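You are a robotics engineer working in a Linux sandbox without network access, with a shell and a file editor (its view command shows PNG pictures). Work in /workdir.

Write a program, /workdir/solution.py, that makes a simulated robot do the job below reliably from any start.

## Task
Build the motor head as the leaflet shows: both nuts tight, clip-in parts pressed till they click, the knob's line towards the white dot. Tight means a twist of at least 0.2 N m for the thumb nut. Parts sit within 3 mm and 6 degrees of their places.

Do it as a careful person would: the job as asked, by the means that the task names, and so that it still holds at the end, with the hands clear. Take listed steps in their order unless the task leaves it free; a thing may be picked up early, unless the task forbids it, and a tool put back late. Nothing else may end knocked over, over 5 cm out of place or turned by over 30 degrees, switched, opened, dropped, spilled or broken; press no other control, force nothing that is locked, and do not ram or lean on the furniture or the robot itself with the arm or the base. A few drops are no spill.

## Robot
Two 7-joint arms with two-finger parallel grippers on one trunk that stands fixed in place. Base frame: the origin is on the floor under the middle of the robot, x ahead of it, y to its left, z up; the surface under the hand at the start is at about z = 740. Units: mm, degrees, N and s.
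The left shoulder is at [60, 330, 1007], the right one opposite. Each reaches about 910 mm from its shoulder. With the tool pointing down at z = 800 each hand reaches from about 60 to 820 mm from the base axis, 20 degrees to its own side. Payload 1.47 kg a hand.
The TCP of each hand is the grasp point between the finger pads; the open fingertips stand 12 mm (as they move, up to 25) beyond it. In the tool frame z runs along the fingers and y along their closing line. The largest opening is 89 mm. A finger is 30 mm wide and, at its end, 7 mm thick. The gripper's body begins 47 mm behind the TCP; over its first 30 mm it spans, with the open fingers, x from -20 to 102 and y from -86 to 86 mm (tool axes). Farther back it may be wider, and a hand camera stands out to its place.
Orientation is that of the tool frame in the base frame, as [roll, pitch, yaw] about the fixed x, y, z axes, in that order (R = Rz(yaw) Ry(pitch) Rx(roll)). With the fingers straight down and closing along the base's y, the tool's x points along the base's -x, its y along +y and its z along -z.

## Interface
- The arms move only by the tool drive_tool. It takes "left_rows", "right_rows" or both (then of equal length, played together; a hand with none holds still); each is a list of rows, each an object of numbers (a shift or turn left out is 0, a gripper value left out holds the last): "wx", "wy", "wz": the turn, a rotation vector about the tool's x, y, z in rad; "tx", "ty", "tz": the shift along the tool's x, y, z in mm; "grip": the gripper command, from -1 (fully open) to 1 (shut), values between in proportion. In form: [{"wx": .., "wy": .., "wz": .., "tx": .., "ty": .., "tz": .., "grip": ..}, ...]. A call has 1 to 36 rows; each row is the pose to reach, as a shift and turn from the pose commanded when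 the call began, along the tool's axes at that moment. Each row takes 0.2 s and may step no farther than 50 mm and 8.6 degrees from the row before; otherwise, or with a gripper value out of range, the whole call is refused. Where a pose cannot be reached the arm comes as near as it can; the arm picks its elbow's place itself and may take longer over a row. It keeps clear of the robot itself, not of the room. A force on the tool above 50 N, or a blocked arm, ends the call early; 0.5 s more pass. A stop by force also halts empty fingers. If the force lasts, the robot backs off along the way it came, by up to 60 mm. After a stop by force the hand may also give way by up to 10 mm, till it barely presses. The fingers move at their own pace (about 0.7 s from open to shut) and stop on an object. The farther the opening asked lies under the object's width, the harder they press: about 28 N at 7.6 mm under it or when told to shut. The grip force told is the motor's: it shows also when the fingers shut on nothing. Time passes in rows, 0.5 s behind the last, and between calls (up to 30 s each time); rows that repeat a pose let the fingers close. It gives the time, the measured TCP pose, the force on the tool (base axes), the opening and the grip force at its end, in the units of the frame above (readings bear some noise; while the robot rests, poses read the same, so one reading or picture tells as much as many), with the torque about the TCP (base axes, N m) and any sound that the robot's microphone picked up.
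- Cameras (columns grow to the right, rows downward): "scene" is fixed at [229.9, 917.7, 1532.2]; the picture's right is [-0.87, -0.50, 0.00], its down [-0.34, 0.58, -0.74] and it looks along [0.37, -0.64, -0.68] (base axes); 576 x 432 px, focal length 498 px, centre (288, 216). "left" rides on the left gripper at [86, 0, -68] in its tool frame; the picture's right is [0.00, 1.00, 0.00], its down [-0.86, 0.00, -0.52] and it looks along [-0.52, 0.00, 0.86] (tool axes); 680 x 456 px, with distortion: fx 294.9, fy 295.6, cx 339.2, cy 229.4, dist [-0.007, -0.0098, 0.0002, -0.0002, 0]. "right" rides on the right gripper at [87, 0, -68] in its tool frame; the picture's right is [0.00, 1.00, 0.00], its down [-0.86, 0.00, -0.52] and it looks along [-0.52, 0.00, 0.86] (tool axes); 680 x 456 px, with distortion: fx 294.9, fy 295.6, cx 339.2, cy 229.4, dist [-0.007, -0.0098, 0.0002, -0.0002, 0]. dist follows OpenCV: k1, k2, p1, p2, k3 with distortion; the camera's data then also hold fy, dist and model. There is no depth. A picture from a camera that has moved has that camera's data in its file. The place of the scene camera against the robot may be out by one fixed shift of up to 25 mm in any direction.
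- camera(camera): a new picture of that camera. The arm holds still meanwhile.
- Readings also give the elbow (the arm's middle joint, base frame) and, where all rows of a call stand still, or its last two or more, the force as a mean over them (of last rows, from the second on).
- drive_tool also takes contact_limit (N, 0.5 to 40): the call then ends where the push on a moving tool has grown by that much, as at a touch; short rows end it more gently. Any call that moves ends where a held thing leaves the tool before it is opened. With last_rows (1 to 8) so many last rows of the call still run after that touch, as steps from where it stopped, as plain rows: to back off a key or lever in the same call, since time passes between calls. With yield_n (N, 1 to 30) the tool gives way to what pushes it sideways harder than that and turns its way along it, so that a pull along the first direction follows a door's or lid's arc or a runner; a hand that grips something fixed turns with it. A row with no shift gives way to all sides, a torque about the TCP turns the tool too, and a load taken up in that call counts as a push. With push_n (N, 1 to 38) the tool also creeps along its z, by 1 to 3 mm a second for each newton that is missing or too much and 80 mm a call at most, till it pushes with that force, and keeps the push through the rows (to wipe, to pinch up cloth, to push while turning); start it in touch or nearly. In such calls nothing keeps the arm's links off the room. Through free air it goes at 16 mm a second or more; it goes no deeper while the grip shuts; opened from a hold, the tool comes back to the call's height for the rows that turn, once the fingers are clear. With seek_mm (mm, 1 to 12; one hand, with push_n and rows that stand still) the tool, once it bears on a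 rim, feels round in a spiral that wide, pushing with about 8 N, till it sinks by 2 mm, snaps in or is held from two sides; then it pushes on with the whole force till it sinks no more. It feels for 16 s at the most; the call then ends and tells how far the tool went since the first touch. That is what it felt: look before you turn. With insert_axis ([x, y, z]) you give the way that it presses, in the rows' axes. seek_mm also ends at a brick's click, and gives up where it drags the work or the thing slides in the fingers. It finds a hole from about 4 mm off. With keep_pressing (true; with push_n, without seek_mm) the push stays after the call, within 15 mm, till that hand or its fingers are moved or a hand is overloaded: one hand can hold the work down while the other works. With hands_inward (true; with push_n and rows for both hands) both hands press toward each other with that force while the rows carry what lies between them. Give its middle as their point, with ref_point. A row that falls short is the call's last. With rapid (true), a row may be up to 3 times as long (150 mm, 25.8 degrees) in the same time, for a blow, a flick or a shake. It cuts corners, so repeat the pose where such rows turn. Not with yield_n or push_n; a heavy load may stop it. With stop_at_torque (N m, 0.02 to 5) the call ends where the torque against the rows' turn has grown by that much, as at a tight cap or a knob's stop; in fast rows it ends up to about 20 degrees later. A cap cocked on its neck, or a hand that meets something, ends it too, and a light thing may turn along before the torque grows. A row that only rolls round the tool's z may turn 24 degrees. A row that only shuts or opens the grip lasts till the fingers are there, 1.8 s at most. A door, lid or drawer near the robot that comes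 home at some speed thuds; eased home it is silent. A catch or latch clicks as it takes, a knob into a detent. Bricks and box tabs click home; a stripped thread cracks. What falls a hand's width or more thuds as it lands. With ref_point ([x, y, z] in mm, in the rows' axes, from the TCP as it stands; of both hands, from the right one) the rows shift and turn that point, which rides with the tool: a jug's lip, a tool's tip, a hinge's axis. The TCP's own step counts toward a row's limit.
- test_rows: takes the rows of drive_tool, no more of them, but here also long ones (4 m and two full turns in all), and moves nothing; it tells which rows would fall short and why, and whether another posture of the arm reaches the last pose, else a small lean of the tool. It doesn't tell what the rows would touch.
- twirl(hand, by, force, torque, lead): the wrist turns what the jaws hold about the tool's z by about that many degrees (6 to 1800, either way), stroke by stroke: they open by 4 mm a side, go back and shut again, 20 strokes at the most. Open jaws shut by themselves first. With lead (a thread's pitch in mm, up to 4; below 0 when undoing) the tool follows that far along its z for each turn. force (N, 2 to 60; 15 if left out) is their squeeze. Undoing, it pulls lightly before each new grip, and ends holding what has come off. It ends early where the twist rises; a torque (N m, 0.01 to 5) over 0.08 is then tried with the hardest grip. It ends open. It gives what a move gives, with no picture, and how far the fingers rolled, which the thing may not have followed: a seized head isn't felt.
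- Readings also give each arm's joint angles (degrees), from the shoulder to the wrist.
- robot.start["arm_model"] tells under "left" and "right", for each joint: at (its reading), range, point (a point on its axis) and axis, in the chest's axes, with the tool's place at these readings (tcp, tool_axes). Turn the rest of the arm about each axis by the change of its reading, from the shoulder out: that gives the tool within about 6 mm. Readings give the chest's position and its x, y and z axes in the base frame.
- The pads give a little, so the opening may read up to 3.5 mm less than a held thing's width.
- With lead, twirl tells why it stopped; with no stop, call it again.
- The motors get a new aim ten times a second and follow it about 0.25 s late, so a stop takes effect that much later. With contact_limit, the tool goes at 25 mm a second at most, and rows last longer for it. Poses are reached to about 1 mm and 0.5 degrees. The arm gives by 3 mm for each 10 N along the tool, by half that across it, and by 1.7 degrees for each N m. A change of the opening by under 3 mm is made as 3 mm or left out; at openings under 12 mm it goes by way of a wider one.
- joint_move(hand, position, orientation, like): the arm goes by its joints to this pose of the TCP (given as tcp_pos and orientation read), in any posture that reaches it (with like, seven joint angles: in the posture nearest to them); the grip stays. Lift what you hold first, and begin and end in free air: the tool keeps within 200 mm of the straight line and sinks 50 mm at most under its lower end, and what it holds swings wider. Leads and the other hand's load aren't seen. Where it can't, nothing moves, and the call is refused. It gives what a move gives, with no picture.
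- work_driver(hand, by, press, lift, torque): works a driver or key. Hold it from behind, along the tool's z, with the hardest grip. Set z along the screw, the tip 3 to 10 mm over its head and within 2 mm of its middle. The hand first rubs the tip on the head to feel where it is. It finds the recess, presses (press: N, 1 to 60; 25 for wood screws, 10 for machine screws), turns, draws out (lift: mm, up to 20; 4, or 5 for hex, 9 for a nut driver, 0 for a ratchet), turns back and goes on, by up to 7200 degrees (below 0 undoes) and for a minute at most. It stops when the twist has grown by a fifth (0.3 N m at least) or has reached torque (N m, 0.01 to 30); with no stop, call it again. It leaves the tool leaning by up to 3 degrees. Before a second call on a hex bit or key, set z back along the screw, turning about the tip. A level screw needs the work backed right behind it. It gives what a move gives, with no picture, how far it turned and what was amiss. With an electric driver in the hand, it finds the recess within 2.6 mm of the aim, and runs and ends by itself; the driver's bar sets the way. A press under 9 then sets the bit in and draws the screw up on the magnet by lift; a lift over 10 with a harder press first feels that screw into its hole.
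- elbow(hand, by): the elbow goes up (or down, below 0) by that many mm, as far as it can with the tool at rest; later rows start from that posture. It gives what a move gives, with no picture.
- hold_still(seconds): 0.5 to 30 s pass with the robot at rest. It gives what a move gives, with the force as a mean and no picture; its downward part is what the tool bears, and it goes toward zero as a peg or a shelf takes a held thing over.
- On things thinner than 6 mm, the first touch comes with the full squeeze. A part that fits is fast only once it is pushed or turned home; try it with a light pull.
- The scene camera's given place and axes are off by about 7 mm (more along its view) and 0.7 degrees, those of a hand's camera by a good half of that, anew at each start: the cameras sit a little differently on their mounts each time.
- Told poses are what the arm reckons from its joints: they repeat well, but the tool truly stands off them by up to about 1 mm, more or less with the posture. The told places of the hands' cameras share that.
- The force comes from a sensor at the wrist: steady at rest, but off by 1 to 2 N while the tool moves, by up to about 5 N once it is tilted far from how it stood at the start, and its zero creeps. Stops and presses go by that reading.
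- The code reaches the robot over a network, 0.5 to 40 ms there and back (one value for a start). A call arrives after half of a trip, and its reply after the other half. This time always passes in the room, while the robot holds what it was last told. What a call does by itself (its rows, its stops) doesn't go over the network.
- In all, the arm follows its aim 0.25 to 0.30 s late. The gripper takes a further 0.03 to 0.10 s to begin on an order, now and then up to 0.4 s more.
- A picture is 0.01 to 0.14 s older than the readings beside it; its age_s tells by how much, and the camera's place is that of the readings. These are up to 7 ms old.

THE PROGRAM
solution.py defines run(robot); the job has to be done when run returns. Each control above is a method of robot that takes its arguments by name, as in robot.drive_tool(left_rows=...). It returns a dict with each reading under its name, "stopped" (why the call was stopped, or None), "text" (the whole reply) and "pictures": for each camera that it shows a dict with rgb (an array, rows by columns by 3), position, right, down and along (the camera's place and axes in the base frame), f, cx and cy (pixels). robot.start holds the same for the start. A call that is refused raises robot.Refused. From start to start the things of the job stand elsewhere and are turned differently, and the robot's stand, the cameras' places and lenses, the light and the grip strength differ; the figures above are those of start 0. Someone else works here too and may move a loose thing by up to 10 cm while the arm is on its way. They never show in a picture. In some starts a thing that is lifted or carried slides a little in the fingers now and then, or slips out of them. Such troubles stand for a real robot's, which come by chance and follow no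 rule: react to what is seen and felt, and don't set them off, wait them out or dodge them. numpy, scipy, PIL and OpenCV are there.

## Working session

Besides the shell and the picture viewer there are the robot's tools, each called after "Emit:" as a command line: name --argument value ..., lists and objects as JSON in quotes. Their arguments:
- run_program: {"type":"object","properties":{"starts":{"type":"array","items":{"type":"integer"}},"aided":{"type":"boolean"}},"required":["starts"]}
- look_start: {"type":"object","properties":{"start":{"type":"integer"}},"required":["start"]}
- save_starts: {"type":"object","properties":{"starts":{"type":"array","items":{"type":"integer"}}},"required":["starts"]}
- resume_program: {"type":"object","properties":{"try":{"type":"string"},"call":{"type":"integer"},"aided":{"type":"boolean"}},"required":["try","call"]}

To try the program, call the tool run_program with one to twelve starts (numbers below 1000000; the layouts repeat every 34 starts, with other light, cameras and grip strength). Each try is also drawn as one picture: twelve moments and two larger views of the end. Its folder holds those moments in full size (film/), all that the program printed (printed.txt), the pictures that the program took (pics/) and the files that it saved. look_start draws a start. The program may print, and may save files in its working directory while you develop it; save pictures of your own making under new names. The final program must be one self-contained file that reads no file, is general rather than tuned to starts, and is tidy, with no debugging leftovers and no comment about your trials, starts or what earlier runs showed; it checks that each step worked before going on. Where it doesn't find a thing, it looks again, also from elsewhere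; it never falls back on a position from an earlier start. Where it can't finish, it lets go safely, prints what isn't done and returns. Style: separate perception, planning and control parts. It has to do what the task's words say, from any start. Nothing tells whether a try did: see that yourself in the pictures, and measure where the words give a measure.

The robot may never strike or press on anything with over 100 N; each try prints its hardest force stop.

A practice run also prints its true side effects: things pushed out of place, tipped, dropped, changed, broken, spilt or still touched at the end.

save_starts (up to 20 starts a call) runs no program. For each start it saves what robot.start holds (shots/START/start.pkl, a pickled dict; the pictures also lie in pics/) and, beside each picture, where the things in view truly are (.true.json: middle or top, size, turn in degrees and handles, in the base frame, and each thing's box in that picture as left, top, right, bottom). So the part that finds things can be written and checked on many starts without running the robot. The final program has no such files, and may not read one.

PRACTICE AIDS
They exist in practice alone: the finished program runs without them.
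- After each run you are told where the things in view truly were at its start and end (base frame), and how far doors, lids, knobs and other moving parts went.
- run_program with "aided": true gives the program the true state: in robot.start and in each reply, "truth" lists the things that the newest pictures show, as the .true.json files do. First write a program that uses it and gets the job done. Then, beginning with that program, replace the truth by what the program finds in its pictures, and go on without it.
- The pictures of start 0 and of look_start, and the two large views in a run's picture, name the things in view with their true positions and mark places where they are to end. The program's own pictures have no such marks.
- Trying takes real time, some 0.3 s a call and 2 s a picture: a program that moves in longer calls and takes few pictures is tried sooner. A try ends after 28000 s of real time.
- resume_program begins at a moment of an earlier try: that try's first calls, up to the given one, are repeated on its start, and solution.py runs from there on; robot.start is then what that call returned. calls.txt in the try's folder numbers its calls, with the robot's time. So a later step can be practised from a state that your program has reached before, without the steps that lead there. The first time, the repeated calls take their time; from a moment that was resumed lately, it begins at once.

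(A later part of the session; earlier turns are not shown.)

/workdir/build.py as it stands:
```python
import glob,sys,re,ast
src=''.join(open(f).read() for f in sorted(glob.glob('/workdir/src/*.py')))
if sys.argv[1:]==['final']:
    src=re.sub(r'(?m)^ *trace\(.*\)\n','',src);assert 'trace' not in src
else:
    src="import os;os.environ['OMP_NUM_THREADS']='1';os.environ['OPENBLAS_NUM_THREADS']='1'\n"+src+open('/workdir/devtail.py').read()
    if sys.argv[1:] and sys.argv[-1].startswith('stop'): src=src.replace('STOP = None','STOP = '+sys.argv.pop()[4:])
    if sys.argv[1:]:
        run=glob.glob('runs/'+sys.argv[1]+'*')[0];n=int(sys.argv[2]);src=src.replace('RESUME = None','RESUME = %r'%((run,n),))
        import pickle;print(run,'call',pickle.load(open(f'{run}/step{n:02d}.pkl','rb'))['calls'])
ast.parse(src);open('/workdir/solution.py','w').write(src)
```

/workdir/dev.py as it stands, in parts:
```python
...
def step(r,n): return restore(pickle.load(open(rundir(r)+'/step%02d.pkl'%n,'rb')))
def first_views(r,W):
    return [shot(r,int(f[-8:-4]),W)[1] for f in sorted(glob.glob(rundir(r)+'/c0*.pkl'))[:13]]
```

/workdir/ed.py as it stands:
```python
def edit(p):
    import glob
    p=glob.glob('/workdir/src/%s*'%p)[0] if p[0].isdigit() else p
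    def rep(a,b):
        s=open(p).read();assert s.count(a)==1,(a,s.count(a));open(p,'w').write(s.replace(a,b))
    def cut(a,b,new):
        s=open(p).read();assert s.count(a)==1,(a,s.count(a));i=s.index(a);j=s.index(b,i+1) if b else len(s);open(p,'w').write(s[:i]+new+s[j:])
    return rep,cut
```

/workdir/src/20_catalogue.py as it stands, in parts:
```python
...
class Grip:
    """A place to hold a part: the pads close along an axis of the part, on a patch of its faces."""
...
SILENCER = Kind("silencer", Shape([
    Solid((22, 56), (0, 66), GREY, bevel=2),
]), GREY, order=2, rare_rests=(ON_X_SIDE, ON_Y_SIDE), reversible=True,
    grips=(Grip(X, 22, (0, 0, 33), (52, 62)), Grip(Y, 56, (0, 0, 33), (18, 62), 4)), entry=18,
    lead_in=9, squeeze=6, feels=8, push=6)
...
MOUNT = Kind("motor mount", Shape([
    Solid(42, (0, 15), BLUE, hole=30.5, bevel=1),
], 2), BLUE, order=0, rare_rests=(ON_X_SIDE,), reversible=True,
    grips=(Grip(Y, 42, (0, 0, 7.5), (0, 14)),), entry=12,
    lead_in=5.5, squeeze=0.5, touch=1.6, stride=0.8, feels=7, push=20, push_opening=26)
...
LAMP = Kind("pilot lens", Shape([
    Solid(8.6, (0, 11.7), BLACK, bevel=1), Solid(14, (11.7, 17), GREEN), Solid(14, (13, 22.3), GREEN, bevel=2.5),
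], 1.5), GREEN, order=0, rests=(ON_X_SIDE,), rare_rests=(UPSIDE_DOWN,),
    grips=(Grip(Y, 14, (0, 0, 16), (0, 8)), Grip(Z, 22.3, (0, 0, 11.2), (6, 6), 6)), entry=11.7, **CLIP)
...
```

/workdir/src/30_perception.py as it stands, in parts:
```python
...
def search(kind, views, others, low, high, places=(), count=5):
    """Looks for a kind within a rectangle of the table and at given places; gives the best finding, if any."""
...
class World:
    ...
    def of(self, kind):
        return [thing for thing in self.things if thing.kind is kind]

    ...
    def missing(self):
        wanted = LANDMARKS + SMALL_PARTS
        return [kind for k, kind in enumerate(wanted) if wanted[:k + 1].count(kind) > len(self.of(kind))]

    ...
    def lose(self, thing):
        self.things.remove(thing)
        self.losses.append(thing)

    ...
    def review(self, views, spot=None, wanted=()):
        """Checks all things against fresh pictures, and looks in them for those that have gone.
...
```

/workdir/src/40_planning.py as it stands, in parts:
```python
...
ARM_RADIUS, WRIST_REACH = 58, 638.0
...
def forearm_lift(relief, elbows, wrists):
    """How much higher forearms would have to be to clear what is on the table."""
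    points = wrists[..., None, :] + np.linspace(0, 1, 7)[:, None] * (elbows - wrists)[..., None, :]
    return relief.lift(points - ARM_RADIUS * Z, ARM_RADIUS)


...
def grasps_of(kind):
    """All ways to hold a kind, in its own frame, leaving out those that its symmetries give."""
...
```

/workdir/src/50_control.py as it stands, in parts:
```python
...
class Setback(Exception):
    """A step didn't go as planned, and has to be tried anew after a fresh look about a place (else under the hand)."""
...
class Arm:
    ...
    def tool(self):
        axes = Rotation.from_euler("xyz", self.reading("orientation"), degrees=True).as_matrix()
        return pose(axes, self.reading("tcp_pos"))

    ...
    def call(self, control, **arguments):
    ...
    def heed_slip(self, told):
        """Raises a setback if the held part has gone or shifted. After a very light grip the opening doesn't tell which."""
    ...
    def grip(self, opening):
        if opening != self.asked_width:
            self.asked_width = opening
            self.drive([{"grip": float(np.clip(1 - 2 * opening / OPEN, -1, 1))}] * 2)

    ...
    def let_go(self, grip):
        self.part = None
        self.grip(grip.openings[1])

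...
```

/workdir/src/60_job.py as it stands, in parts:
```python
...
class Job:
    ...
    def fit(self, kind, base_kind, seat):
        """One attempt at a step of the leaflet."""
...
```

View /workdir/runs/034_start98/film.png

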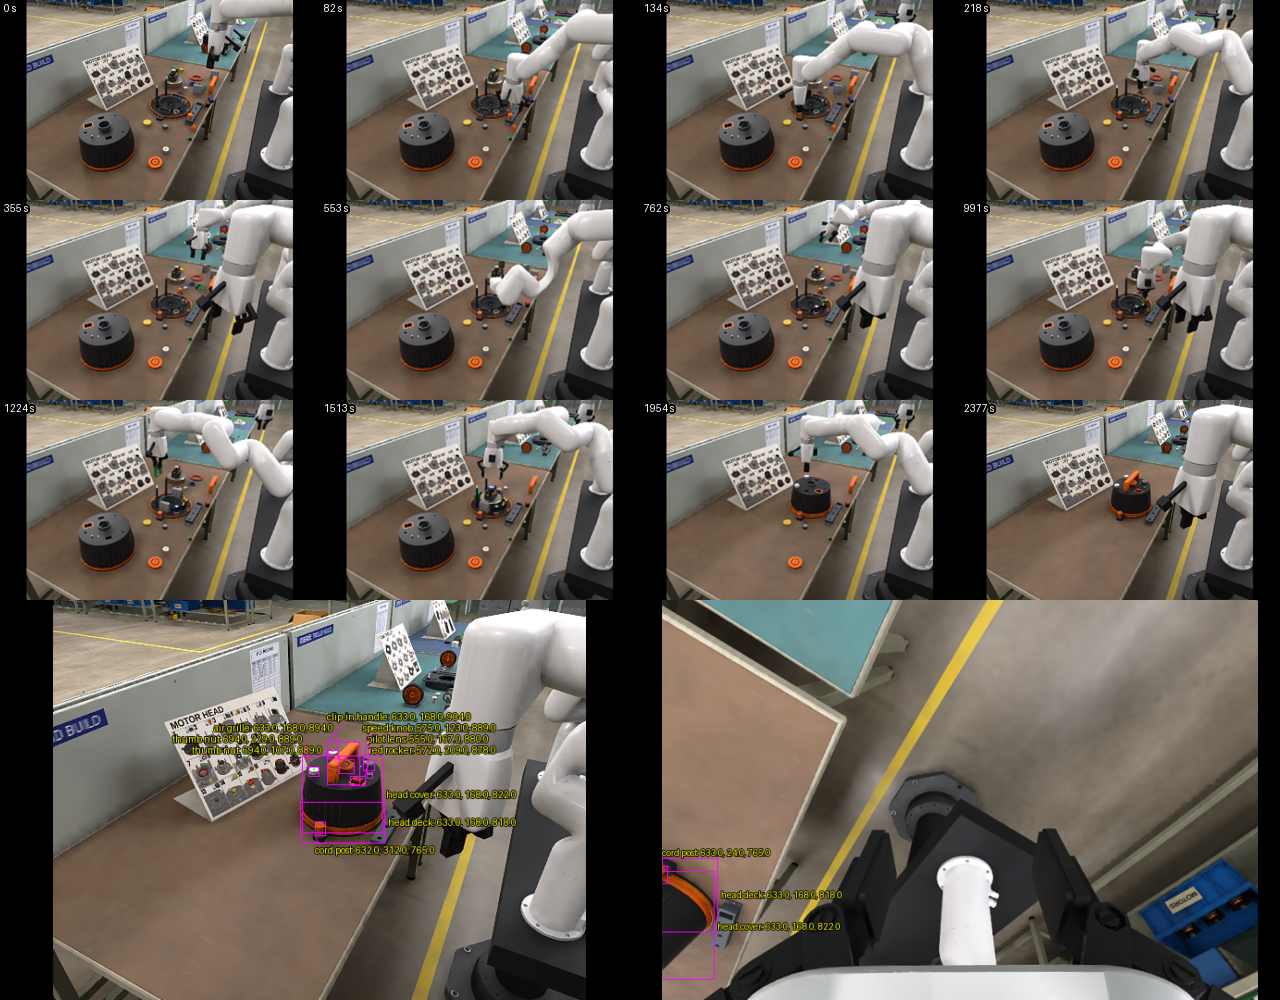

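```bash
cd /workdir && ./py - <<'E'
from ed import edit
rep,cut=edit('40')
rep('''    fit[fit] = forearm_lift(relief, elbows[fit], wrists[fit]) < -5
''','''    below = -forearm_lift(relief, elbows[fit], wrists[fit])
    strain[fit] += np.maximum(40 - below, 0) / 3
    fit[fit] = below > 12
''')
rep('ARM_RADIUS * Z, ARM_RADIUS)','ARM_RADIUS * Z, ARM_RADIUS + 10)')
rep,cut=edit('50')
rep('''        if self.part:
            self.heed_slip("left the tool" in reply["text"])
''','''        if self.part:
            self.heed_slip("left the tool" in reply["text"])
        if "leant on" in reply["text"] and self.tool[2, 3] < height:
            self.world.failures += [(self.hand, self.errand)] * 3
            raise Setback(f"the {self.hand} arm has touched something")
''')
rep('''    def call(self, control, **arguments):
        try:
''','''    def call(self, control, **arguments):
        height = self.tool[2, 3]
        try:
''')
E
(timeout 570 ./py t_kin.py 70 72 74 76 78 80 82 84 > /tmp/k1.txt 2>&1 &) ; timeout 570 ./py t_kin.py 69 71 73 75 77 79 81 83; cat /tmp/k1.txt
```

```text
69 ok 162s moves 26 swings 134 {} 
71 ok 140s moves 27 swings 120 {} 
73 ok 103s moves 25 swings 118 {} 
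75 ok 144s moves 23 swings 104 {} 
70 ok 168s moves 26 swings 137 {} 
72 ok 128s moves 25 swings 123 {} 
74 ok 234s moves 26 swings 137 {} 
```

```bash
cd /workdir && pkill -f t_kin; sed -i 's/and self.tool\[2, 3\] < height:/and self.tool[2, 3] < height - 1:/' src/50_control.py && ./py build.py && (nohup timeout 5000 ./py t_kin.py 77 79 81 83 76 78 80 82 84 85 86 87 88 89 90 91 92 93 94 95 96 97 98 99 100 101 68 > /tmp/k1.txt 2>&1 &); echo ok
```

```text
ok
```

Emit:
run_program --starts '[73,76,79,84,86,87]'

```text
start 73: the program ran to its end; ended at 2838 s after 1263 calls; force stops 0; side effects: none; picture: runs/035_start73/film.png
truly, at the start (base frame, mm): head deck middle [606.0, 180.0, 818.0], turned -90.0 degrees; motor gasket middle [665.0, -221.0, 745.0], turned -72.0 degrees; built motor middle [684.0, -70.0, 796.0], turned -82.0 degrees; motor mount middle [627.0, -334.0, 747.0], turned 92.0 degrees; exhaust filter middle [529.0, -104.0, 770.0], turned 178.0 degrees; head cover middle [705.0, 601.0, 814.0], turned -158.0 degrees; air filter pad middle [624.0, 389.0, 747.0], turned -125.0 degrees; silencer block middle [579.0, -210.0, 773.0], turned -2.0 degrees; silencer block middle [479.0, -182.0, 773.0], turned -89.0 degrees; cord post middle [561.0, 376.0, 749.0], turned -71.0 degrees; cord post middle [425.0, 421.0, 749.0], turned 126.0 degrees; speed board middle [785.0, -244.0, 748.0], turned 73.0 degrees; round capacitor middle [480.0, -33.0, 751.0], turned 33.0 degrees; square relay middle [494.0, -245.0, 751.0], turned -20.0 degrees; thumb nut middle [395.0, 244.0, 749.0], turned 145.0 degrees; thumb nut middle [538.0, -48.0, 749.0], turned 102.0 degrees
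truly, at the end (base frame, mm): head deck middle [604.0, 179.0, 818.0], turned -90.0 degrees; head cover middle [604.0, 179.0, 822.0], turned -90.0 degrees; cord post middle [604.0, 35.0, 765.0], turned -119.0 degrees; thumb nut middle [666.0, 240.0, 889.0], turned -19.0 degrees; thumb nut middle [665.0, 118.0, 889.0], turned 15.0 degrees; red rocker middle [544.0, 221.0, 878.0], turned 90.0 degrees; pilot lens middle [526.0, 179.0, 880.0], turned -135.0 degrees; speed knob middle [546.0, 135.0, 889.0], turned -91.0 degrees; air grille middle [604.0, 179.0, 894.0], turned 8.0 degrees; clip-in handle middle [604.0, 179.0, 904.0], turned 90.0 degrees
Setback: the relay is upside down.
Setback: the relay slipped out of the fingers.
Setback: the relay is upside down.
Setback: the relay slipped out of the fingers.
Setback: the relay slipped out of the fingers.
Setback: the silencer slipped out of the fingers.
Setback: the fingers didn't close on the silencer.
Setback: the motor mount didn't go into its place.
left 0

start 76: the program ran to its end; ended at 2395 s after 1020 calls; force stops 1, the hardest at 50 N; side effects: none; picture: runs/035_start76/film.png
truly, at the start (base frame, mm): head deck middle [604.0, 176.0, 818.0], turned -90.0 degrees; motor gasket middle [809.0, -272.0, 745.0], turned 158.0 degrees; built motor middle [700.0, -75.0, 796.0], turned -82.0 degrees; motor mount middle [542.0, -50.0, 747.0], turned -153.0 degrees; exhaust filter middle [579.0, -315.0, 770.0], turned -88.0 degrees; head cover middle [648.0, 573.0, 814.0], turned -165.0 degrees; air filter pad middle [428.0, 537.0, 747.0], turned -132.0 degrees; silencer block middle [544.0, -227.0, 773.0], turned 114.0 degrees; silencer block middle [496.0, -300.0, 773.0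], turned 72.0 degrees; cord post middle [415.0, 393.0, 749.0], turned 93.0 degrees; cord post middle [460.0, 407.0, 749.0], turned 98.0 degrees; speed board middle [433.0, -195.0, 748.0], turned -174.0 degrees; round capacitor middle [614.0, -197.0, 751.0], turned 7.0 degrees; square relay middle [489.0, -131.0, 751.0], turned 74.0 degrees; thumb nut middle [598.0, 374.0, 749.0], turned 154.0 degrees; thumb nut middle [549.0, -163.0, 749.0], turned -97.0 degrees
truly, at the end (base frame, mm): head deck middle [604.0, 176.0, 818.0], turned -90.0 degrees; head cover middle [604.0, 177.0, 822.0], turned -91.0 degrees; cord post middle [604.0, 32.0, 765.0], turned 135.0 degrees; thumb nut middle [666.0, 237.0, 889.0], turned 146.0 degrees; thumb nut middle [665.0, 115.0, 889.0], turned 175.0 degrees; red rocker middle [545.0, 219.0, 878.0], turned -90.0 degrees; pilot lens middle [526.0, 177.0, 880.0], turned -135.0 degrees; speed knob middle [546.0, 133.0, 889.0], turned -91.0 degrees; air grille middle [604.0, 177.0, 894.0], turned -153.0 degrees; clip-in handle middle [604.0, 177.0, 904.0], turned 89.0 degrees
Setback: the speed board isn't where it was.
Setback: the relay is upside down.
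Setback: the motor isn't seated.
Setback: the motor mount didn't go into its place.
left 0

start 79: the program ran to its end; ended at 1994 s after 835 calls; force stops 0; side effects: none; picture: runs/035_start79/film.png
truly, at the start (base frame, mm): head deck middle [606.0, 130.0, 818.0], turned -90.0 degrees; motor gasket middle [698.0, -269.0, 745.0], turned -96.0 degrees; built motor middle [700.0, -125.0, 796.0], turned -82.0 degrees; motor mount middle [689.0, -398.0, 747.0], turned 127.0 degrees; exhaust filter middle [817.0, -233.0, 770.0], turned 52.0 degrees; head cover middle [681.0, 542.0, 814.0], turned -11.0 degrees; air filter pad middle [423.0, 282.0, 747.0], turned 58.0 degrees; silencer block middle [563.0, -241.0, 773.0], turned -157.0 degrees; silencer block middle [597.0, -371.0, 773.0], turned -94.0 degrees; cord post middle [509.0, 361.0, 749.0], turned 157.0 degrees; cord post middle [735.0, 351.0, 749.0], turned 20.0 degrees; speed board middle [579.0, -119.0, 748.0], turned -159.0 degrees; round capacitor middle [394.0, -165.0, 751.0], turned 26.0 degrees; square relay middle [520.0, -132.0, 755.0], turned -90.0 degrees; thumb nut middle [410.0, 446.0, 749.0], turned 32.0 degrees; thumb nut middle [470.0, -92.0, 749.0], turned 143.0 degrees
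truly, at the end (base frame, mm): head deck middle [606.0, 130.0, 818.0], turned -90.0 degrees; head cover middle [606.0, 130.0, 822.0], turned -89.0 degrees; cord post middle [606.0, -14.0, 765.0], turned -150.0 degrees; thumb nut middle [667.0, 69.0, 889.0], turned 130.0 degrees; thumb nut middle [667.0, 191.0, 889.0], turned 145.0 degrees; red rocker middle [546.0, 171.0, 878.0], turned 91.0 degrees; pilot lens middle [528.0, 129.0, 880.0], turned -179.0 degrees; speed knob middle [549.0, 85.0, 889.0], turned -89.0 degrees; air grille middle [606.0, 130.0, 894.0], turned 124.0 degrees; clip-in handle middle [606.0, 130.0, 904.0], turned 90.0 degrees
Setback: the gasket isn't where it was.
left 0

start 84: the program ran to its end; ended at 2797 s after 1174 calls; force stops 0; side effects: none; picture: runs/035_start84/film.png
truly, at the start (base frame, mm): head deck middle [628.0, 185.0, 818.0], turned -93.0 degrees; motor gasket middle [698.0, -253.0, 745.0], turned -97.0 degrees; built motor middle [700.0, -75.0, 796.0], turned -82.0 degrees; motor mount middle [634.0, -368.0, 747.0], turned -7.0 degrees; exhaust filter middle [836.0, -80.0, 770.0], turned -118.0 degrees; head cover middle [635.0, 493.0, 814.0], turned -93.0 degrees; air filter pad middle [417.0, 578.0, 747.0], turned -132.0 degrees; silencer block middle [566.0, -235.0, 773.0], turned -24.0 degrees; silencer block middle [517.0, -165.0, 773.0], turned 125.0 degrees; cord post middle [432.0, 44.0, 749.0], turned -3.0 degrees; cord post middle [593.0, -65.0, 749.0], turned -177.0 degrees; speed board middle [527.0, -75.0, 748.0], turned -21.0 degrees; round capacitor middle [543.0, -15.0, 763.0], turned -93.0 degrees; square relay middle [503.0, -319.0, 751.0], turned -126.0 degrees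; thumb nut middle [400.0, 357.0, 749.0], turned 8.0 degrees; thumb nut middle [396.0, -60.0, 749.0], turned 178.0 degrees
truly, at the end (base frame, mm): head deck middle [628.0, 185.0, 818.0], turned -93.0 degrees; head cover middle [628.0, 185.0, 822.0], turned -94.0 degrees; cord post middle [636.0, 328.0, 765.0], turned -153.0 degrees; cord post middle [619.0, 41.0, 765.0], turned -108.0 degrees; thumb nut middle [692.0, 242.0, 889.0], turned 51.0 degrees; thumb nut middle [685.0, 120.0, 889.0], turned -5.0 degrees; red rocker middle [571.0, 231.0, 878.0], turned 86.0 degrees; pilot lens middle [550.0, 190.0, 880.0], turned -125.0 degrees; speed knob middle [568.0, 145.0, 889.0], turned -94.0 degrees; air grille middle [628.0, 185.0, 894.0], turned 111.0 degrees; clip-in handle middle [628.0, 185.0, 904.0], turned 86.0 degrees
Setback: the cord post didn't go into its place.
Setback: the relay is upside down.
Setback: the fingers didn't close on the silencer.
Setback: the motor mount didn't go into its place.
Setback: the pilot lens isn't where it was.
left 0

start 86: the program ran to its end; ended at 2785 s after 1203 calls; force stops 0; side effects: none; picture: runs/035_start86/film.png
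truly, at the start (base frame, mm): head deck middle [656.0, 280.0, 818.0], turned -90.0 degrees; motor gasket middle [766.0, -243.0, 745.0], turned -99.0 degrees; built motor middle [748.0, 22.0, 796.0], turned -80.0 degrees; motor mount middle [901.0, -111.0, 747.0], turned 128.0 degrees; exhaust filter middle [582.0, 52.0, 770.0], turned 127.0 degrees; head cover middle [786.0, 668.0, 814.0], turned -25.0 degrees; air filter pad middle [513.0, 541.0, 747.0], turned 169.0 degrees; silencer block middle [610.0, -28.0, 773.0], turned -92.0 degrees; silencer block middle [603.0, -129.0, 773.0], turned -143.0 degrees; cord post middle [480.0, 364.0, 772.0], turned -90.0 degrees; cord post middle [458.0, 473.0, 749.0], turned 70.0 degrees; speed board middle [712.0, -117.0, 748.0], turned 86.0 degrees; round capacitor middle [645.0, -208.0, 751.0], turned 83.0 degrees; square relay middle [818.0, 217.0, 751.0], turned -154.0 degrees; thumb nut middle [585.0, 542.0, 749.0], turned -81.0 degrees; thumb nut middle [452.0, 109.0, 749.0], turned -33.0 degrees
truly, at the end (base frame, mm): head deck middle [655.0, 280.0, 818.0], turned -90.0 degrees; head cover middle [655.0, 281.0, 822.0], turned -90.0 degrees; cord post middle [655.0, 424.0, 765.0], turned 0.0 degrees; cord post middle [654.0, 136.0, 765.0], turned 120.0 degrees; thumb nut middle [716.0, 341.0, 889.0], turned 40.0 degrees; thumb nut middle [716.0, 219.0, 889.0], turned 155.0 degrees; red rocker middle [595.0, 323.0, 878.0], turned -89.0 degrees; pilot lens middle [577.0, 281.0, 880.0], turned -166.0 degrees; speed knob middle [597.0, 237.0, 889.0], turned -91.0 degrees; air grille middle [655.0, 281.0, 894.0], turned 53.0 degrees; clip-in handle middle [655.0, 281.0, 904.0], turned 90.0 degrees
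Setback: the relay is upside down.
Setback: the motor mount didn't go into its place.
Setback: the motor mount didn't go into its place.
Setback: the motor mount didn't go into its place.
Setback: the cover has shifted in the fingers.
Setback: the cover slipped out of the fingers.
Setback: the air filter pad slipped out of the fingers.
left 0

start 87: the program ran to its end; ended at 3038 s after 1280 calls; force stops 0; side effects: none; picture: runs/035_start87/film.png
truly, at the start (base frame, mm): head deck middle [617.0, 181.0, 818.0], turned -87.0 degrees; motor gasket middle [839.0, -293.0, 745.0], turned -16.0 degrees; built motor middle [631.0, -88.0, 796.0], turned -84.0 degrees; motor mount middle [446.0, -272.0, 747.0], turned 18.0 degrees; exhaust filter middle [530.0, -212.0, 770.0], turned 11.0 degrees; head cover middle [620.0, 599.0, 814.0], turned -165.0 degrees; air filter pad middle [416.0, 416.0, 747.0], turned 15.0 degrees; silencer block middle [600.0, -272.0, 773.0], turned 1.0 degrees; silencer block middle [694.0, -207.0, 773.0], turned 63.0 degrees; cord post middle [429.0, 479.0, 749.0], turned -120.0 degrees; cord post middle [398.0, 251.0, 749.0], turned 86.0 degrees; speed board middle [384.0, -59.0, 748.0], turned 89.0 degrees; round capacitor middle [860.0, -75.0, 751.0], turned 106.0 degrees; square relay middle [425.0, 12.0, 751.0], turned -99.0 degrees; thumb nut middle [411.0, 337.0, 749.0], turned -119.0 degrees; thumb nut middle [765.0, -149.0, 749.0], turned -179.0 degrees
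truly, at the end (base frame, mm): head deck middle [617.0, 181.0, 818.0], turned -87.0 degrees; head cover middle [617.0, 182.0, 822.0], turned -87.0 degrees; cord post middle [625.0, 37.0, 765.0], turned -178.0 degrees; cord post middle [609.0, 325.0, 765.0], turned -115.0 degrees; thumb nut middle [675.0, 245.0, 889.0], turned 59.0 degrees; thumb nut middle [681.0, 123.0, 889.0], turned -80.0 degrees; red rocker middle [555.0, 221.0, 878.0], turned 93.0 degrees; pilot lens middle [539.0, 178.0, 880.0], turned -178.0 degrees; speed knob middle [561.0, 135.0, 889.0], turned -86.0 degrees; air grille middle [617.0, 182.0, 894.0], turned 87.0 degrees; clip-in handle middle [617.0, 182.0, 904.0], turned 93.0 degrees
Setback: the speed board slipped out of the fingers.
Setback: the relay is upside down.
Setback: the silencer slipped out of the fingers.
Setback: the gasket slipped out of the fingers.
Setback: the motor mount didn't go into its place.
Setback: the cover has slid in the fingers.
Setback: the thumb nut isn't where it was.
left 0
```

```bash
cd /workdir; cat /tmp/k1.txt | awk '{printf "%s %s %s%s; ", $1,$2,$5,($9?" "$9" "$10" "$11" "$12:"")}'; echo; ./py sm.py 035 10 | grep -v == | cut -c1-330; ./py sm.py 035_start76 9; ./py sm.py 035_start86 11 17;./py sm.py 035_start84 0 1 5 6 | cut -c1-330; grep -B4 -A2 "passed its limit" runs/035_start76/log.txt | cut -c1-170; grep -B5 "SETBACK the cover" runs/035_start86/log.txt | cut -c1-190
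```

```text
77 ok 25; 79 ok 22; 81 ok 27; 83 ok 22; 76 ok 23; 78 ok 25; 80 ok 25; 82 ok 25; 84 ok 26; 85 ok 27; 86 ok 26; 87 ok 28; 88 ok 29; 89 ok 27; 90 ok 23; 91 ok 26; 92 ok 26; 93 ok 25; 94 ok 24; 95 ok 23; 96 ok 24; 97 ok 23; 98 ok 24; 99 ok 27; 100 ok 26; 101 ok 22; 68 ok 23; 
10 mount Tr15>15* 11.1 11.5 11.5 11.9 11.1 10.4 10.2 <mount didn't go into its place> Tl0>0* -0.1 low-0.1 f0.3 lies1.3/0.0
10 mount Tl0>0* 11.9 12.2 12.4 12.0 11.7 12.3 10.5 <mount didn't go into its place> Tl0>0* 0.3 low0.3 f0.5 lies0.2/0.0
10 mount Tr15>15* 0.5 low0.5 f0.2 lies0.7/0.0
10 mount Tr30>30* 11.7 11.8 12.0 11.0 10.1 8.5 8.9 <mount didn't go into its place> Tl0>0* 11.1 10.6 3.0 low-1.5 f0.3 lies0.8/0.0
10 mount Tr60>60* 11.6 11.8 11.2 10.2 9.3 8.8 9.2 <mount didn't go into its place> Tl0>0* 11.4 10.4 10.4 12.2 12.1 9.0 10.1 <mount didn't go into its place> Tl0>0* 10.9 10.7 9.9 10.1 8.8 8.9 9.4 <mount didn't go into its place> Tl0>0* 0.7 low0.7 f0.1 lies0.5/0.0
10 mount Tl15>15* 11.0 10.8 8.8 10.9 10.8 13.0 8.0 <mount didn't go into its place> Tl0>0* 0.4 low0.4 f0.2 lies1.2/0.0
== 035_start76
9 motor Tl30>30* 6.9 low6.5 f5.7 f5.2 f4.6 <motor isn't seated> Tl4>0* 4.7 low3.8 f0.5
== 035_start86
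11 cover Tl30>30* <cover has shifted in the fingers> <cover slipped out of the fingers> Tl30>30* -0.4 low-0.4 lies0.5/0.1
17 pad Tl0>0* (thud) <pad slipped out of the fingers> Tl0>0* 6.8 low6.8 f-0.9
== 035_start84
0 post Tl20>60* 12.6 12.7 12.5 12.8 12.9 12.7 12.6 12.6 12.7 12.7 12.5 12.9 12.8 12.5 12.5 12.7 12.6 12.5 12.4 12.7 12.7 12.7 <post didn't go into its place> Tl35>45* 10.3 11.5 1.1 low0.9 f0.6 (snap) f-0.6
1 post Tl10>10 Tl50>30* 11.4 11.8 12.8 1.2 low1.0 f0.9 (snap) f-0.3
5 silencer Tl15>15* <fingers didn't close on the silencer> Tl15>15* 0.3 low0.3 f-1.0
6 silencer Tr15>15* -0.2 low-0.2 f-0.8
 felt capacitor 5.4 False
  #238 563s l drive 4r tx=-0.50 ty=-0.34 tz=3.00  p[543.4 237.9 824.3] F[-1.8  0.3  6.2] w0.0  
  #239 564s l drive 5r tx=1.75 ty=1.75 tz=3.15  p[542.5 237.8 824. ] F[ 0.1 -0.9  9.2] w0.0  
  #240 566s l drive 6r tx=1.27 ty=1.57 tz=5.15  p[542.3 237.8 823.2] F[-1.7 -1.  17. ] w0.0  
  #241 568s l drive 6r tx=1.78 ty=1.85 tz=4.75  p[540.8 239.  819.1] F[-0.8  0.7  1.9] w0.0 STOP heard: snap | stopped in row 6 (left hand): the force on the tool passed 
  #242 569s l drive 2r tx=0.54 ty=0.74 tz=-0.49  p[541.1 238.7 819.2] F[0.4 0.  0.4] w0.0  
  #243 570s l drive 2r tz=-3.00  p[541.  238.9 822.3] F[0.5 0.1 0.2] w0.0  
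  #842 1818s l drive 2r grip=-0.40  p[783.5 668.7 936.4] F[-0.4 -0.1 -0.2] w62.0  
  #843 1821s l drive 9r tx=-18.13 ty=0.09 tz=31.10 contact_limit=5 p[783.2 667.7 900.9] F[-0.5 -0.2 -0.4] w62.0  
  #844 1822s l drive 5r tx=-2.00 tz=3.46 contact_limit=5 p[783.5 667.8 896.7] F[-0.4 -0.5 -0.4] w62.0  
  #845 1824s l drive 2r grip=1.00  p[783.7 667.7 898.2] F[0.  0.9 2.4] w52.0  
  #846 1826s l drive 5r tx=10.00 tz=-17.32  p[783.9 667.9 917.4] F[ 0.   0.  -0.2] w41.5 STOP stopped in row 5 (left hand): the held thing left the tool; the commanded pose is now the measur
SETBACK the cover has shifted in the fingers call 846
  #847 1827s l drive 4r tx=7.55 ty=-0.02 tz=-12.96  p[783.9 667.9 922.7] F[-0.6 -0.2 -0.8] w0.0 STOP stopped in row 2 (left hand): the held thing left the tool; the commanded pose is now the
  #848 1828s l drive 2r grip=-0.28  p[783.9 668.  922.7] F[-0.5 -0.3 -0.6] w57.2  
SETBACK the cover slipped out of the fingers call 848
```

```bash
cd /workdir && cat > t_mount.py <<'E'
import glob,re,sys
for d in sorted(glob.glob('runs/'+sys.argv[1]+'*')):
    P=[];on=False
    for l in open(d+'/log.txt'):
        if l.startswith('STEP'): on=l.split()[1]=='10'
        if not on: continue
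        if l.startswith('TRANSFER'): P=[];T=re.search(r'tilt (\S+)',l)[1];M=[];H=[]
        f=lambda s:' '.join('%.1f'%float(x) for x in s.split())
        if l.startswith(' track motor q'): M.append(f(re.search(r'd\[(.*?)\]',l)[1])[:-4]+' '+l.split()[3]);img=l.split()[-1][:4]
        if l.startswith(' hand'): H=f(re.search(r'd\[(.*?)\]',l)[1])+' r%.0f'%float(re.search(r'r\[(.*?)\]',l)[1].split()[1])
        if l.startswith('  #') and ' w' in l and not P: w=re.search(r'\] w(\S+)',l)[1]
        m=re.match(r' peck (.*) aim \[(.*)\] at \[(.*)\]',l)
        if m: P.append([float(x) for x in m[3].split()])
        if P and (l.startswith(' lowered') or l.startswith('SETBACK')):
            print(d[6:8],d.split('start')[1],T,'w'+w,'M',M[-1],img,'H',H,'n%d'%len(P),'first(%.1f %.1f)'%tuple(P[0][:2]),'best(%.1f %.1f %.0f)'%tuple(min(P,key=lambda p:p[2])),'OK' if P[-1][2]<6.5 else 'FAIL');P=[]
E
./py t_mount.py '03[345]'
```

```text
33 35 15>15 w40.6 M 0.1 -0.3 s0.83 i131 H 0.1 0.1 0.1 r-0 n10 first(0.2 0.2) best(-0.9 -0.7 7) FAIL
33 37 30>30 w41.1 M 0.1 0.1 s0.87 i132 H -0.1 0.5 -0.1 r-1 n22 first(-0.7 -0.3) best(-2.3 -0.2 8) FAIL
33 37 0>0 w40.3 M -0.0 0.2 s0.83 i153 H -0.1 0.3 -0.1 r-2 n12 first(0.4 -0.6) best(1.3 -0.2 1) OK
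33 53 15>15 w40.4 M -0.2 0.3 s0.87 i187 H 0.1 -0.2 0.1 r-1 n4 first(-0.1 0.2) best(0.5 0.8 -0) OK
33 56 15>15 w40.2 M -0.1 -1.0 s0.83 i120 H 0.4 0.1 0.4 r-2 n10 first(0.3 -0.3) best(0.2 -0.3 8) FAIL
33 56 0>0 w39.5 M -0.2 -0.2 s0.86 i143 H -0.6 -0.1 -0.6 r-2 n20 first(0.2 -0.2) best(2.6 -0.2 8) FAIL
33 56 0>0 w42.3 M 0.0 -0.3 s0.88 i165 H -0.3 -0.4 -0.3 r-3 n1 first(-0.1 -0.2) best(-0.1 -0.2 0) OK
34 92 15>15 w44.0 M 0.1 -0.0 s0.79 i126 H -0.2 -0.2 -0.2 r-1 n1 first(-0.2 0.6) best(-0.2 0.6 3) OK
34 93 30>30 w43.6 M -0.1 -0.1 s0.90 i110 H -0.0 0.1 -0.0 r-1 n1 first(-0.0 0.0) best(-0.0 0.0 0) OK
34 95 30>30 w42.4 M -0.2 0.6 s0.91 i186 H 0.4 -0.5 0.5 r-2 n2 first(-0.8 0.6) best(0.8 0.1 5) OK
34 97 15>15 w40.7 M -0.0 -0.3 s0.83 i117 H -0.2 0.1 -0.3 r-2 n7 first(-0.7 -0.2) best(-1.6 0.3 8) FAIL
34 97 0>0 w42.5 M -0.3 -1.1 s0.86 i134 H -0.4 -0.6 -0.4 r-2 n7 first(0.1 0.5) best(-0.8 0.7 10) FAIL
34 97 0>0 w42.5 M -0.0 0.1 s0.86 i149 H -0.4 -0.7 -0.3 r-2 n1 first(0.0 0.3) best(0.0 0.3 3) OK
34 98 15>15 w42.8 M 0.0 0.7 s0.86 i163 H -0.2 0.0 -0.2 r-2 n1 first(-0.5 -0.2) best(-0.5 -0.2 1) OK
35 73 15>15 w41.1 M 0.1 0.2 s0.86 i198 H -0.1 0.3 -0.1 r-2 n7 first(-0.2 0.1) best(1.1 0.3 10) FAIL
35 73 0>0 w42.3 M -0.1 -0.2 s0.85 i211 H -0.6 -0.1 -0.6 r-2 n1 first(0.1 -0.3) best(0.1 -0.3 -0) OK
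35 76 0>0 w41.4 M 0.1 -0.2 s0.89 i147 H -0.3 0.3 -0.3 r-2 n7 first(0.1 -0.2) best(1.3 -0.7 10) FAIL
35 76 0>0 w44.0 M 0.3 0.6 s0.80 i160 H -0.5 -0.1 -0.5 r-2 n1 first(-0.6 -0.3) best(-0.6 -0.3 0) OK
35 79 15>15 w43.5 M 0.2 0.0 s0.88 i101 H 0.2 -0.1 0.2 r-1 n1 first(0.6 0.4) best(0.6 0.4 0) OK
35 84 30>30 w40.6 M 0.6 -0.9 s0.88 i142 H 0.2 0.5 0.2 r-1 n7 first(0.3 -0.1) best(1.3 -0.8 8) FAIL
35 84 0>0 w41.9 M -0.4 -0.1 s0.86 i157 H -0.6 -0.1 -0.6 r-0 n3 first(-0.2 0.1) best(-1.2 -0.2 3) OK
35 86 60>60 w40.8 M -0.5 0.0 s0.76 i122 H 0.3 -0.4 0.3 r0 n7 first(-0.3 -0.6) best(-1.0 -0.9 9) FAIL
35 86 0>0 w42.0 M 0.1 -0.1 s0.84 i137 H -0.5 -0.1 -0.5 r-3 n7 first(0.4 -0.4) best(0.2 0.5 9) FAIL
35 86 0>0 w42.5 M -0.1 -0.3 s0.83 i151 H -0.4 -0.2 -0.4 r-1 n7 first(0.5 0.3) best(1.9 0.4 9) FAIL
35 86 0>0 w43.5 M -0.2 0.2 s0.82 i166 H -0.0 -0.3 -0.0 r-2 n1 first(-0.1 -0.0) best(-0.1 -0.0 1) OK
35 87 15>15 w41.2 M -0.3 -0.3 s0.80 i153 H -0.5 0.1 -0.6 r-1 n7 first(-0.1 0.2) best(1.6 0.2 8) FAIL
35 87 0>0 w43.7 M 0.2 -0.0  s0.83 i169 H -0.3 0.1 -0.4 r-1 n1 first(0.2 -0.2) best(0.2 -0.2 0) OK
```

```bash
cd /workdir && ./py - <<'E'
import glob,re
for d in sorted(glob.glob('runs/03[45]*')):
    on=False;o=[]
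    for l in open(d+'/log.txt'):
        if l.startswith('STEP'): on=l.split()[1]=='10';last=None
        if not on: continue
        if l.startswith('TRANSFER'): o.append('\n   T')
        m=re.search(r'\] w(\S+)',l) if l.startswith('  #') else None
        g=re.search(r'grip=(\S+)',l)
        if g and 30<(1-float(g[1]))*44.4<60: o.append('[ask%.0f]'%((1-float(g[1]))*44.4))
        if m and m[1]!=last and 30<float(m[1])<60: o.append(m[1])
        if m: last=m[1]
        if l.startswith(' peck'): o.append('p')
    if o: print(d[-2:],' '.join(o)[4:420])
E
```

```text
92 T [ask52] 51.5 [ask41] 42.4 44.0 p [ask52] 52.5
93 T [ask52] 52.0 [ask41] 42.4 43.6 p [ask52] 52.4
95 T [ask52] 51.6 [ask41] 42.0 42.4 p p [ask52] 52.4
97 T [ask52] 51.9 [ask41] 40.5 40.7 p 40.5 41.1 p 40.5 p p p 42.0 p 42.5 p [ask52] 51.7 
   T [ask52] 51.7 [ask41] 42.5 p p p p p 43.6 p 44.0 p [ask52] 51.7 
   T [ask52] 51.7 [ask41] 42.0 42.5 p [ask52] 52.4
98 T [ask52] 51.6 [ask41] 42.0 42.8 p [ask52] 51.6
73 T [ask52] 52.0 [ask41] 40.5 41.1 p 40.5 40.8 p 40.5 p 40.0 p 40.5 p p 40.0 p 40.5 [ask52] 52.0 
   T [ask52] 51.7 [ask41] 42.3 p [ask52] 52.4
76 T [ask52] 52.2 [ask41] 41.4 p p p p p p 43.7 p 44.0 [ask52] 52.5 
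   T [ask52] 52.2 [ask41] 42.5 42.2 44.0 p [ask52] 52.5
79 T [ask52] 51.7 [ask41] 42.4 42.0 43.5 p [ask52] 52.4
84 T [ask52] 51.5 [ask41] 40.6 p p p 40.3 p 40.6 p 40.3 41.3 p 40.3 p [ask52] 52.5 
   T [ask52] 51.8 [ask41] 41.3 41.9 p 41.3 41.6 p 44.2 p [ask52] 52.5
86 T [ask52] 52.0 [ask41] 40.8 p p p p 41.2 p 40.8 41.5 p 40.8 p [ask52] 51.5 
   T [ask52] 52.0 [ask41] 42.0 p 42.5 p 42.0 43.5 p 44.0 p p p p [ask52] 52.5 
   T [ask52] 52.5 [ask41] 42.0 42.5 p 42.0 p 42.5 p 42.0 p 44.0 p p 43.5 p [ask52] 52.5 
   T [ask52] 52.5 [ask41] 42.0 43.5 p [ask52] 52.5
87 T [ask52] 52.1 [ask41] 41.2 p p 43.1 p 43.7 p p p p [ask52] 52.1 
   T [ask52] 52.1 [ask41] 41.9 42.5 43.7 p [ask52] 52.1
```

```bash
cd /workdir && grep -h -B2 "SETBACK the fingers didn't" runs/035*/log.txt | cut -c1-120; ./py - <<'E'
import glob,re
for d in sorted(glob.glob('runs/03[45]*')):
    L=open(d+'/log.txt').read().split('\n')
    for i,l in enumerate(L):
        if l.startswith('SETBACK') and ("isn't where" in l or 'been moved' in l):
            k=re.search(r'the (.*) (isn|has)',l)[1]
            a=[x for x in L[:i] if x.startswith('TRANSFER')][-1];b=[x for x in L[i:] if x.startswith('TRANSFER '+k)][0]
            t=[x for x in L[i-4:i] if x.startswith((' track','gone',' gone'))]
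            u=[x for x in L[i:i+50] if x.startswith((' track '+k,' refind '+k))][:2]
            print(d[-2:],l[12:45],'|',re.search(r'.*?\]',a[9:])[0],'>',re.search(r'\[.*?\]',b)[0],'|',[x[:40] for x in t],[re.search(r'q\S+ s\S+',x)[0] for x in u])
E
```

```text
  #630 1335s l drive 2r grip=-0.13  p[498.7 354.4 767.7] F[-0.9  0.7  3.7] w48.5  
  #631 1336s l drive 2r grip=-0.49  p[498.7 354.5 766.8] F[0.  0.8 0.5] w66.5  
SETBACK the fingers didn't close on the silencer call 631
--
  #512 1118s l drive 2r grip=0.64  p[ 500.  -176.6  821. ] F[-0.1  0.2  1.7] w14.1  
  #513 1120s l drive 2r grip=0.28  p[ 499.7 -176.1  820. ] F[ 0.   0.6 -0.1] w32.0  
SETBACK the fingers didn't close on the silencer call 513
92 capacitor isn't where it was call | capacitor [515.   0. 751.] > [559.45 -83.49 751.  ] | [' track capacitor q5.3 s0.81 d[0.89 0.45 ', ' track capacitor q-2.7 s0.16 d[-40.19  5'] ['q-4.0 s0.00', 'q4.6 s0.90']
95 silencer has been moved call 102 | cord post [443.62 104.08 749.44] > [ 553.91 -211.97  773.  ] | [' gone? silencer 160 64', ' gone? silencer 25 10'] ['q4.8 s0.93', 'q4.4 s0.89']
95 silencer has been moved call 111 | cord post [443.87 104.18 749.44] > [ 553.91 -211.97  773.  ] | [' gone? silencer 161 59', ' gone? silencer 27 14'] ['q5.1 s0.95', 'q4.6 s0.92']
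95 capacitor isn't where it was call | capacitor [495. -55. 751.] > [458.29 -65.5  751.  ] | [' track capacitor q4.4 s0.89 d[1.44 0.6  ', ' track capacitor q1.0 s0.18 d[-19.52   5'] ['q6.1 s0.95', 'q4.6 s0.88']
98 motor has been moved call 106 | silencer [535.39 -34.47 773.  ] > [ 731.13 -142.48  796.25] | [' gone? motor 1035 665'] ['q-0.8 s0.13', 'q5.8 s0.85']
76 speed board isn't where it was ca | speed board [ 432.4  -195.49  748.  ] > [ 475.76 -188.47  748.  ] | [' track speed board q5.0 s0.70 d[0.83 0.3', ' track speed board q1.6 s0.27 d[37.83  2'] ['q3.1 s0.47', 'q5.0 s0.70']
79 gasket isn't where it was call 39 | gasket [ 696.73 -268.88  745.  ] > [ 759.18 -304.78  745.  ] | [' track gasket q5.8 s0.82 d[ 0.7  -1.32  ', ' track gasket q-2.5 s0.06 d[-1.21  0.   '] ['q-2.3 s0.07', 'q5.8 s0.83']
84 pilot lens isn't where it was cal | pilot lens [510.   0. 747.] > [519.03  74.85 747.  ] | [' track pilot lens q4.8 s0.83 d[ 0.75 -1.', ' track pilot lens q-4.1 s0.00 d[-0.05 -0'] ['q-4.0 s0.00', 'q5.0 s0.90']
87 thumb nut isn't where it was call | thumb nut [ 766.25 -148.21  749.  ] > [ 793.56 -205.86  749.  ] | [' track thumb nut q5.4 s0.89 d[-0.41  0.0', ' track thumb nut q-4.2 s0.00 d[ 0.   -0.'] ['q-4.1 s0.00', 'q5.2 s0.83']
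```

```bash
cd /workdir && ./py - <<'E'
from ed import edit
rep,cut=edit('50')
cut('''        """Shuts the fingers on a part, from about''','''            self.let_go(grip)
            raise Setback(f"the fingers didn't''','''        """Shuts the fingers on a part, from about a pose that is right for it; they centre the part between them.

        A grip that must barely squeeze is taken anew till the opening is just right."""
        wanted = max(grip.width - squeeze, 0)
        self.grip(wanted)
        for _ in range(6):
            if squeeze < 1 and abs(self.width - wanted) > 0.6:
                self.let_go(grip)
                self.grip(wanted)
        if not grip.width - (9 if wanted else 7) < self.width < grip.width + 2.5:
''')
rep,cut=edit('20')
rep('Grip(Y, 42, (0, 0, 7.5), (0, 14))','Grip(Y, 43, (0, 0, 7.5), (0, 14))')
E
./py - <<'E'
from dev import *
W=step('035_start73',5);W.lose(W.of(SILENCER)[0]);W.lose(W.of(LAMP)[0])
W.review([],W.losses[0].centre,[LAMP]);print([k.name for k in W.missing()])
v=first_views('035_start73',W)[:1];W.review(v,W.losses[0].centre,[LAMP]);print([k.name for k in W.missing()])
print(sum(len(f.costs) for f in grasps_of(MOUNT)))
E
cat build.py; sed -n 1,130p src/10_geometry.py
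```

```text
['silencer', 'pilot lens']
['silencer']
3124
import glob,sys,re,ast
src=''.join(open(f).read() for f in sorted(glob.glob('/workdir/src/*.py')))
if sys.argv[1:]==['final']:
    src=re.sub(r'(?m)^ *trace\(.*\)\n','',src);assert 'trace' not in src
else:
    src="import os;os.environ['OMP_NUM_THREADS']='1';os.environ['OPENBLAS_NUM_THREADS']='1'\n"+src+open('/workdir/devtail.py').read()
    if sys.argv[1:] and sys.argv[-1].startswith('stop'): src=src.replace('STOP = None','STOP = '+sys.argv.pop()[4:])
    if sys.argv[1:]:
        run=glob.glob('runs/'+sys.argv[1]+'*')[0];n=int(sys.argv[2]);src=src.replace('RESUME = None','RESUME = %r'%((run,n),))
        import pickle;print(run,'call',pickle.load(open(f'{run}/step{n:02d}.pkl','rb'))['calls'])
ast.parse(src);open('/workdir/solution.py','w').write(src)
"""Builds the motor head of the leaflet with a two-armed robot.

Parts of this file: geometry, the catalogue of parts, perception, planning, control and the job.
Lengths are in mm, angles in degrees, forces in N; a pose is a 4 x 4 matrix.
"""
import collections
import copy
import functools
import heapq
import itertools
import re
from dataclasses import dataclass, field, replace

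import cv2
import numpy as np
from scipy import ndimage
from scipy.spatial.transform import Rotation

# ======================================================================================
# Geometry
# ======================================================================================

X, Y, Z = np.eye(3)


def pose(rotation=np.eye(3), position=(0, 0, 0)):
    matrix = np.eye(4)
    matrix[:3, :3], matrix[:3, 3] = rotation, position
    return matrix


def shift(x=0.0, y=0.0, z=0.0):
    return pose(position=(x, y, z))


def turn(axis, degrees):
    return pose(cv2.Rodrigues(np.radians(degrees) * np.asarray(axis, float))[0])


def inverse(matrix):
    return np.linalg.inv(matrix)


def moved(matrix, points):
    return np.asarray(points) @ matrix[:3, :3].T + matrix[:3, 3]


def unit(vectors):
    return vectors / np.maximum(np.linalg.norm(vectors, axis=-1, keepdims=True), 1e-9)


def dot(a, b):
    return np.einsum("...i,...i->...", a, b)


def rotation_vector(matrix):
    return Rotation.from_matrix(matrix[:3, :3]).as_rotvec()


def angle_between(a, b):
    cosine = (np.trace(a[:3, :3].T @ b[:3, :3]) - 1) / 2
    return float(np.degrees(np.arccos(np.clip(cosine, -1, 1))))


def distance(a, b):
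    return float(np.linalg.norm(a[:3, 3] - b[:3, 3]))


def apart(a, b):
    """How far two points are apart, seen from above."""
    return float(np.linalg.norm(a[:2] - b[:2]))


def lean(matrix):
    """Angle between the pose's z axis and the vertical."""
    return float(np.degrees(np.arccos(np.clip(matrix[2, 2], -1, 1))))


def heading(vector):
    return float(np.degrees(np.arctan2(vector[1], vector[0])))


def levelled(matrix):
    """The upright pose with the same position and heading."""
    return shift(*matrix[:3, 3]) @ turn(Z, heading(matrix[:3, 0]))


def roll_pitch_yaw(matrix):
    yaw = heading(matrix[:3, 0])
    rest = turn(Z, -yaw) @ matrix
    return [heading((rest[1, 1], -rest[1, 2])), heading((rest[0, 0], -rest[2, 0])), yaw]


def between(a, b, share):
    """The pose a given share of the way from a to b."""
    spin = cv2.Rodrigues(rotation_vector(inverse(a) @ b) * share)[0]
    return pose(a[:3, :3] @ spin, a[:3, 3] + share * (b[:3, 3] - a[:3, 3]))


def twisted(matrix, twist, centre):
    """Poses after small shifts and turns (rad) about centres, all in the outer frame."""
    change = np.tile(np.eye(4), twist.shape[:-1] + (1, 1))
    spin = Rotation.from_rotvec(twist[..., 3:].reshape(-1, 3)).as_matrix().reshape(twist.shape[:-1] + (3, 3))
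    change[..., :3, :3], change[..., :3, 3] = spin, centre + twist[..., :3] - dot(spin, centre[..., None, :])
    return change @ matrix


class Solid:
    """An upright box or cylinder, which may be hollow. One of no height is a mark on a face."""

    def __init__(self, size, z, colour, at=(0, 0), hole=None, bevel=0.0, edges=True):
        self.round = np.isscalar(size)
        self.half = np.append(np.broadcast_to(size, 2), z[1] - z[0]) / 2
        self.centre = np.array([at[0], at[1], (z[0] + z[1]) / 2], float)
        self.hole = None if hole is None else np.broadcast_to(hole, 2) / 2
        self.colour, self.bevel, self.edges = colour, bevel, edges
        self.flat = z[1] == z[0]

    def _across(self, local, half):
        """Signed distance from an outline of this solid's kind, seen along z."""
        if self.round:
            return np.hypot(local[..., 0], local[..., 1]) - half[0]
        a, b = np.abs(local[..., 0]) - half[0], np.abs(local[..., 1]) - half[1]
        return np.hypot(np.maximum(a, 0), np.maximum(b, 0)) + np.minimum(np.maximum(a, b), 0)

    def clearance(self, points):
        local = points - self.centre
        side = self._across(local, self.half)
        if self.hole is not None:
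            side = np.maximum(side, -self._across(local, self.hole))
```

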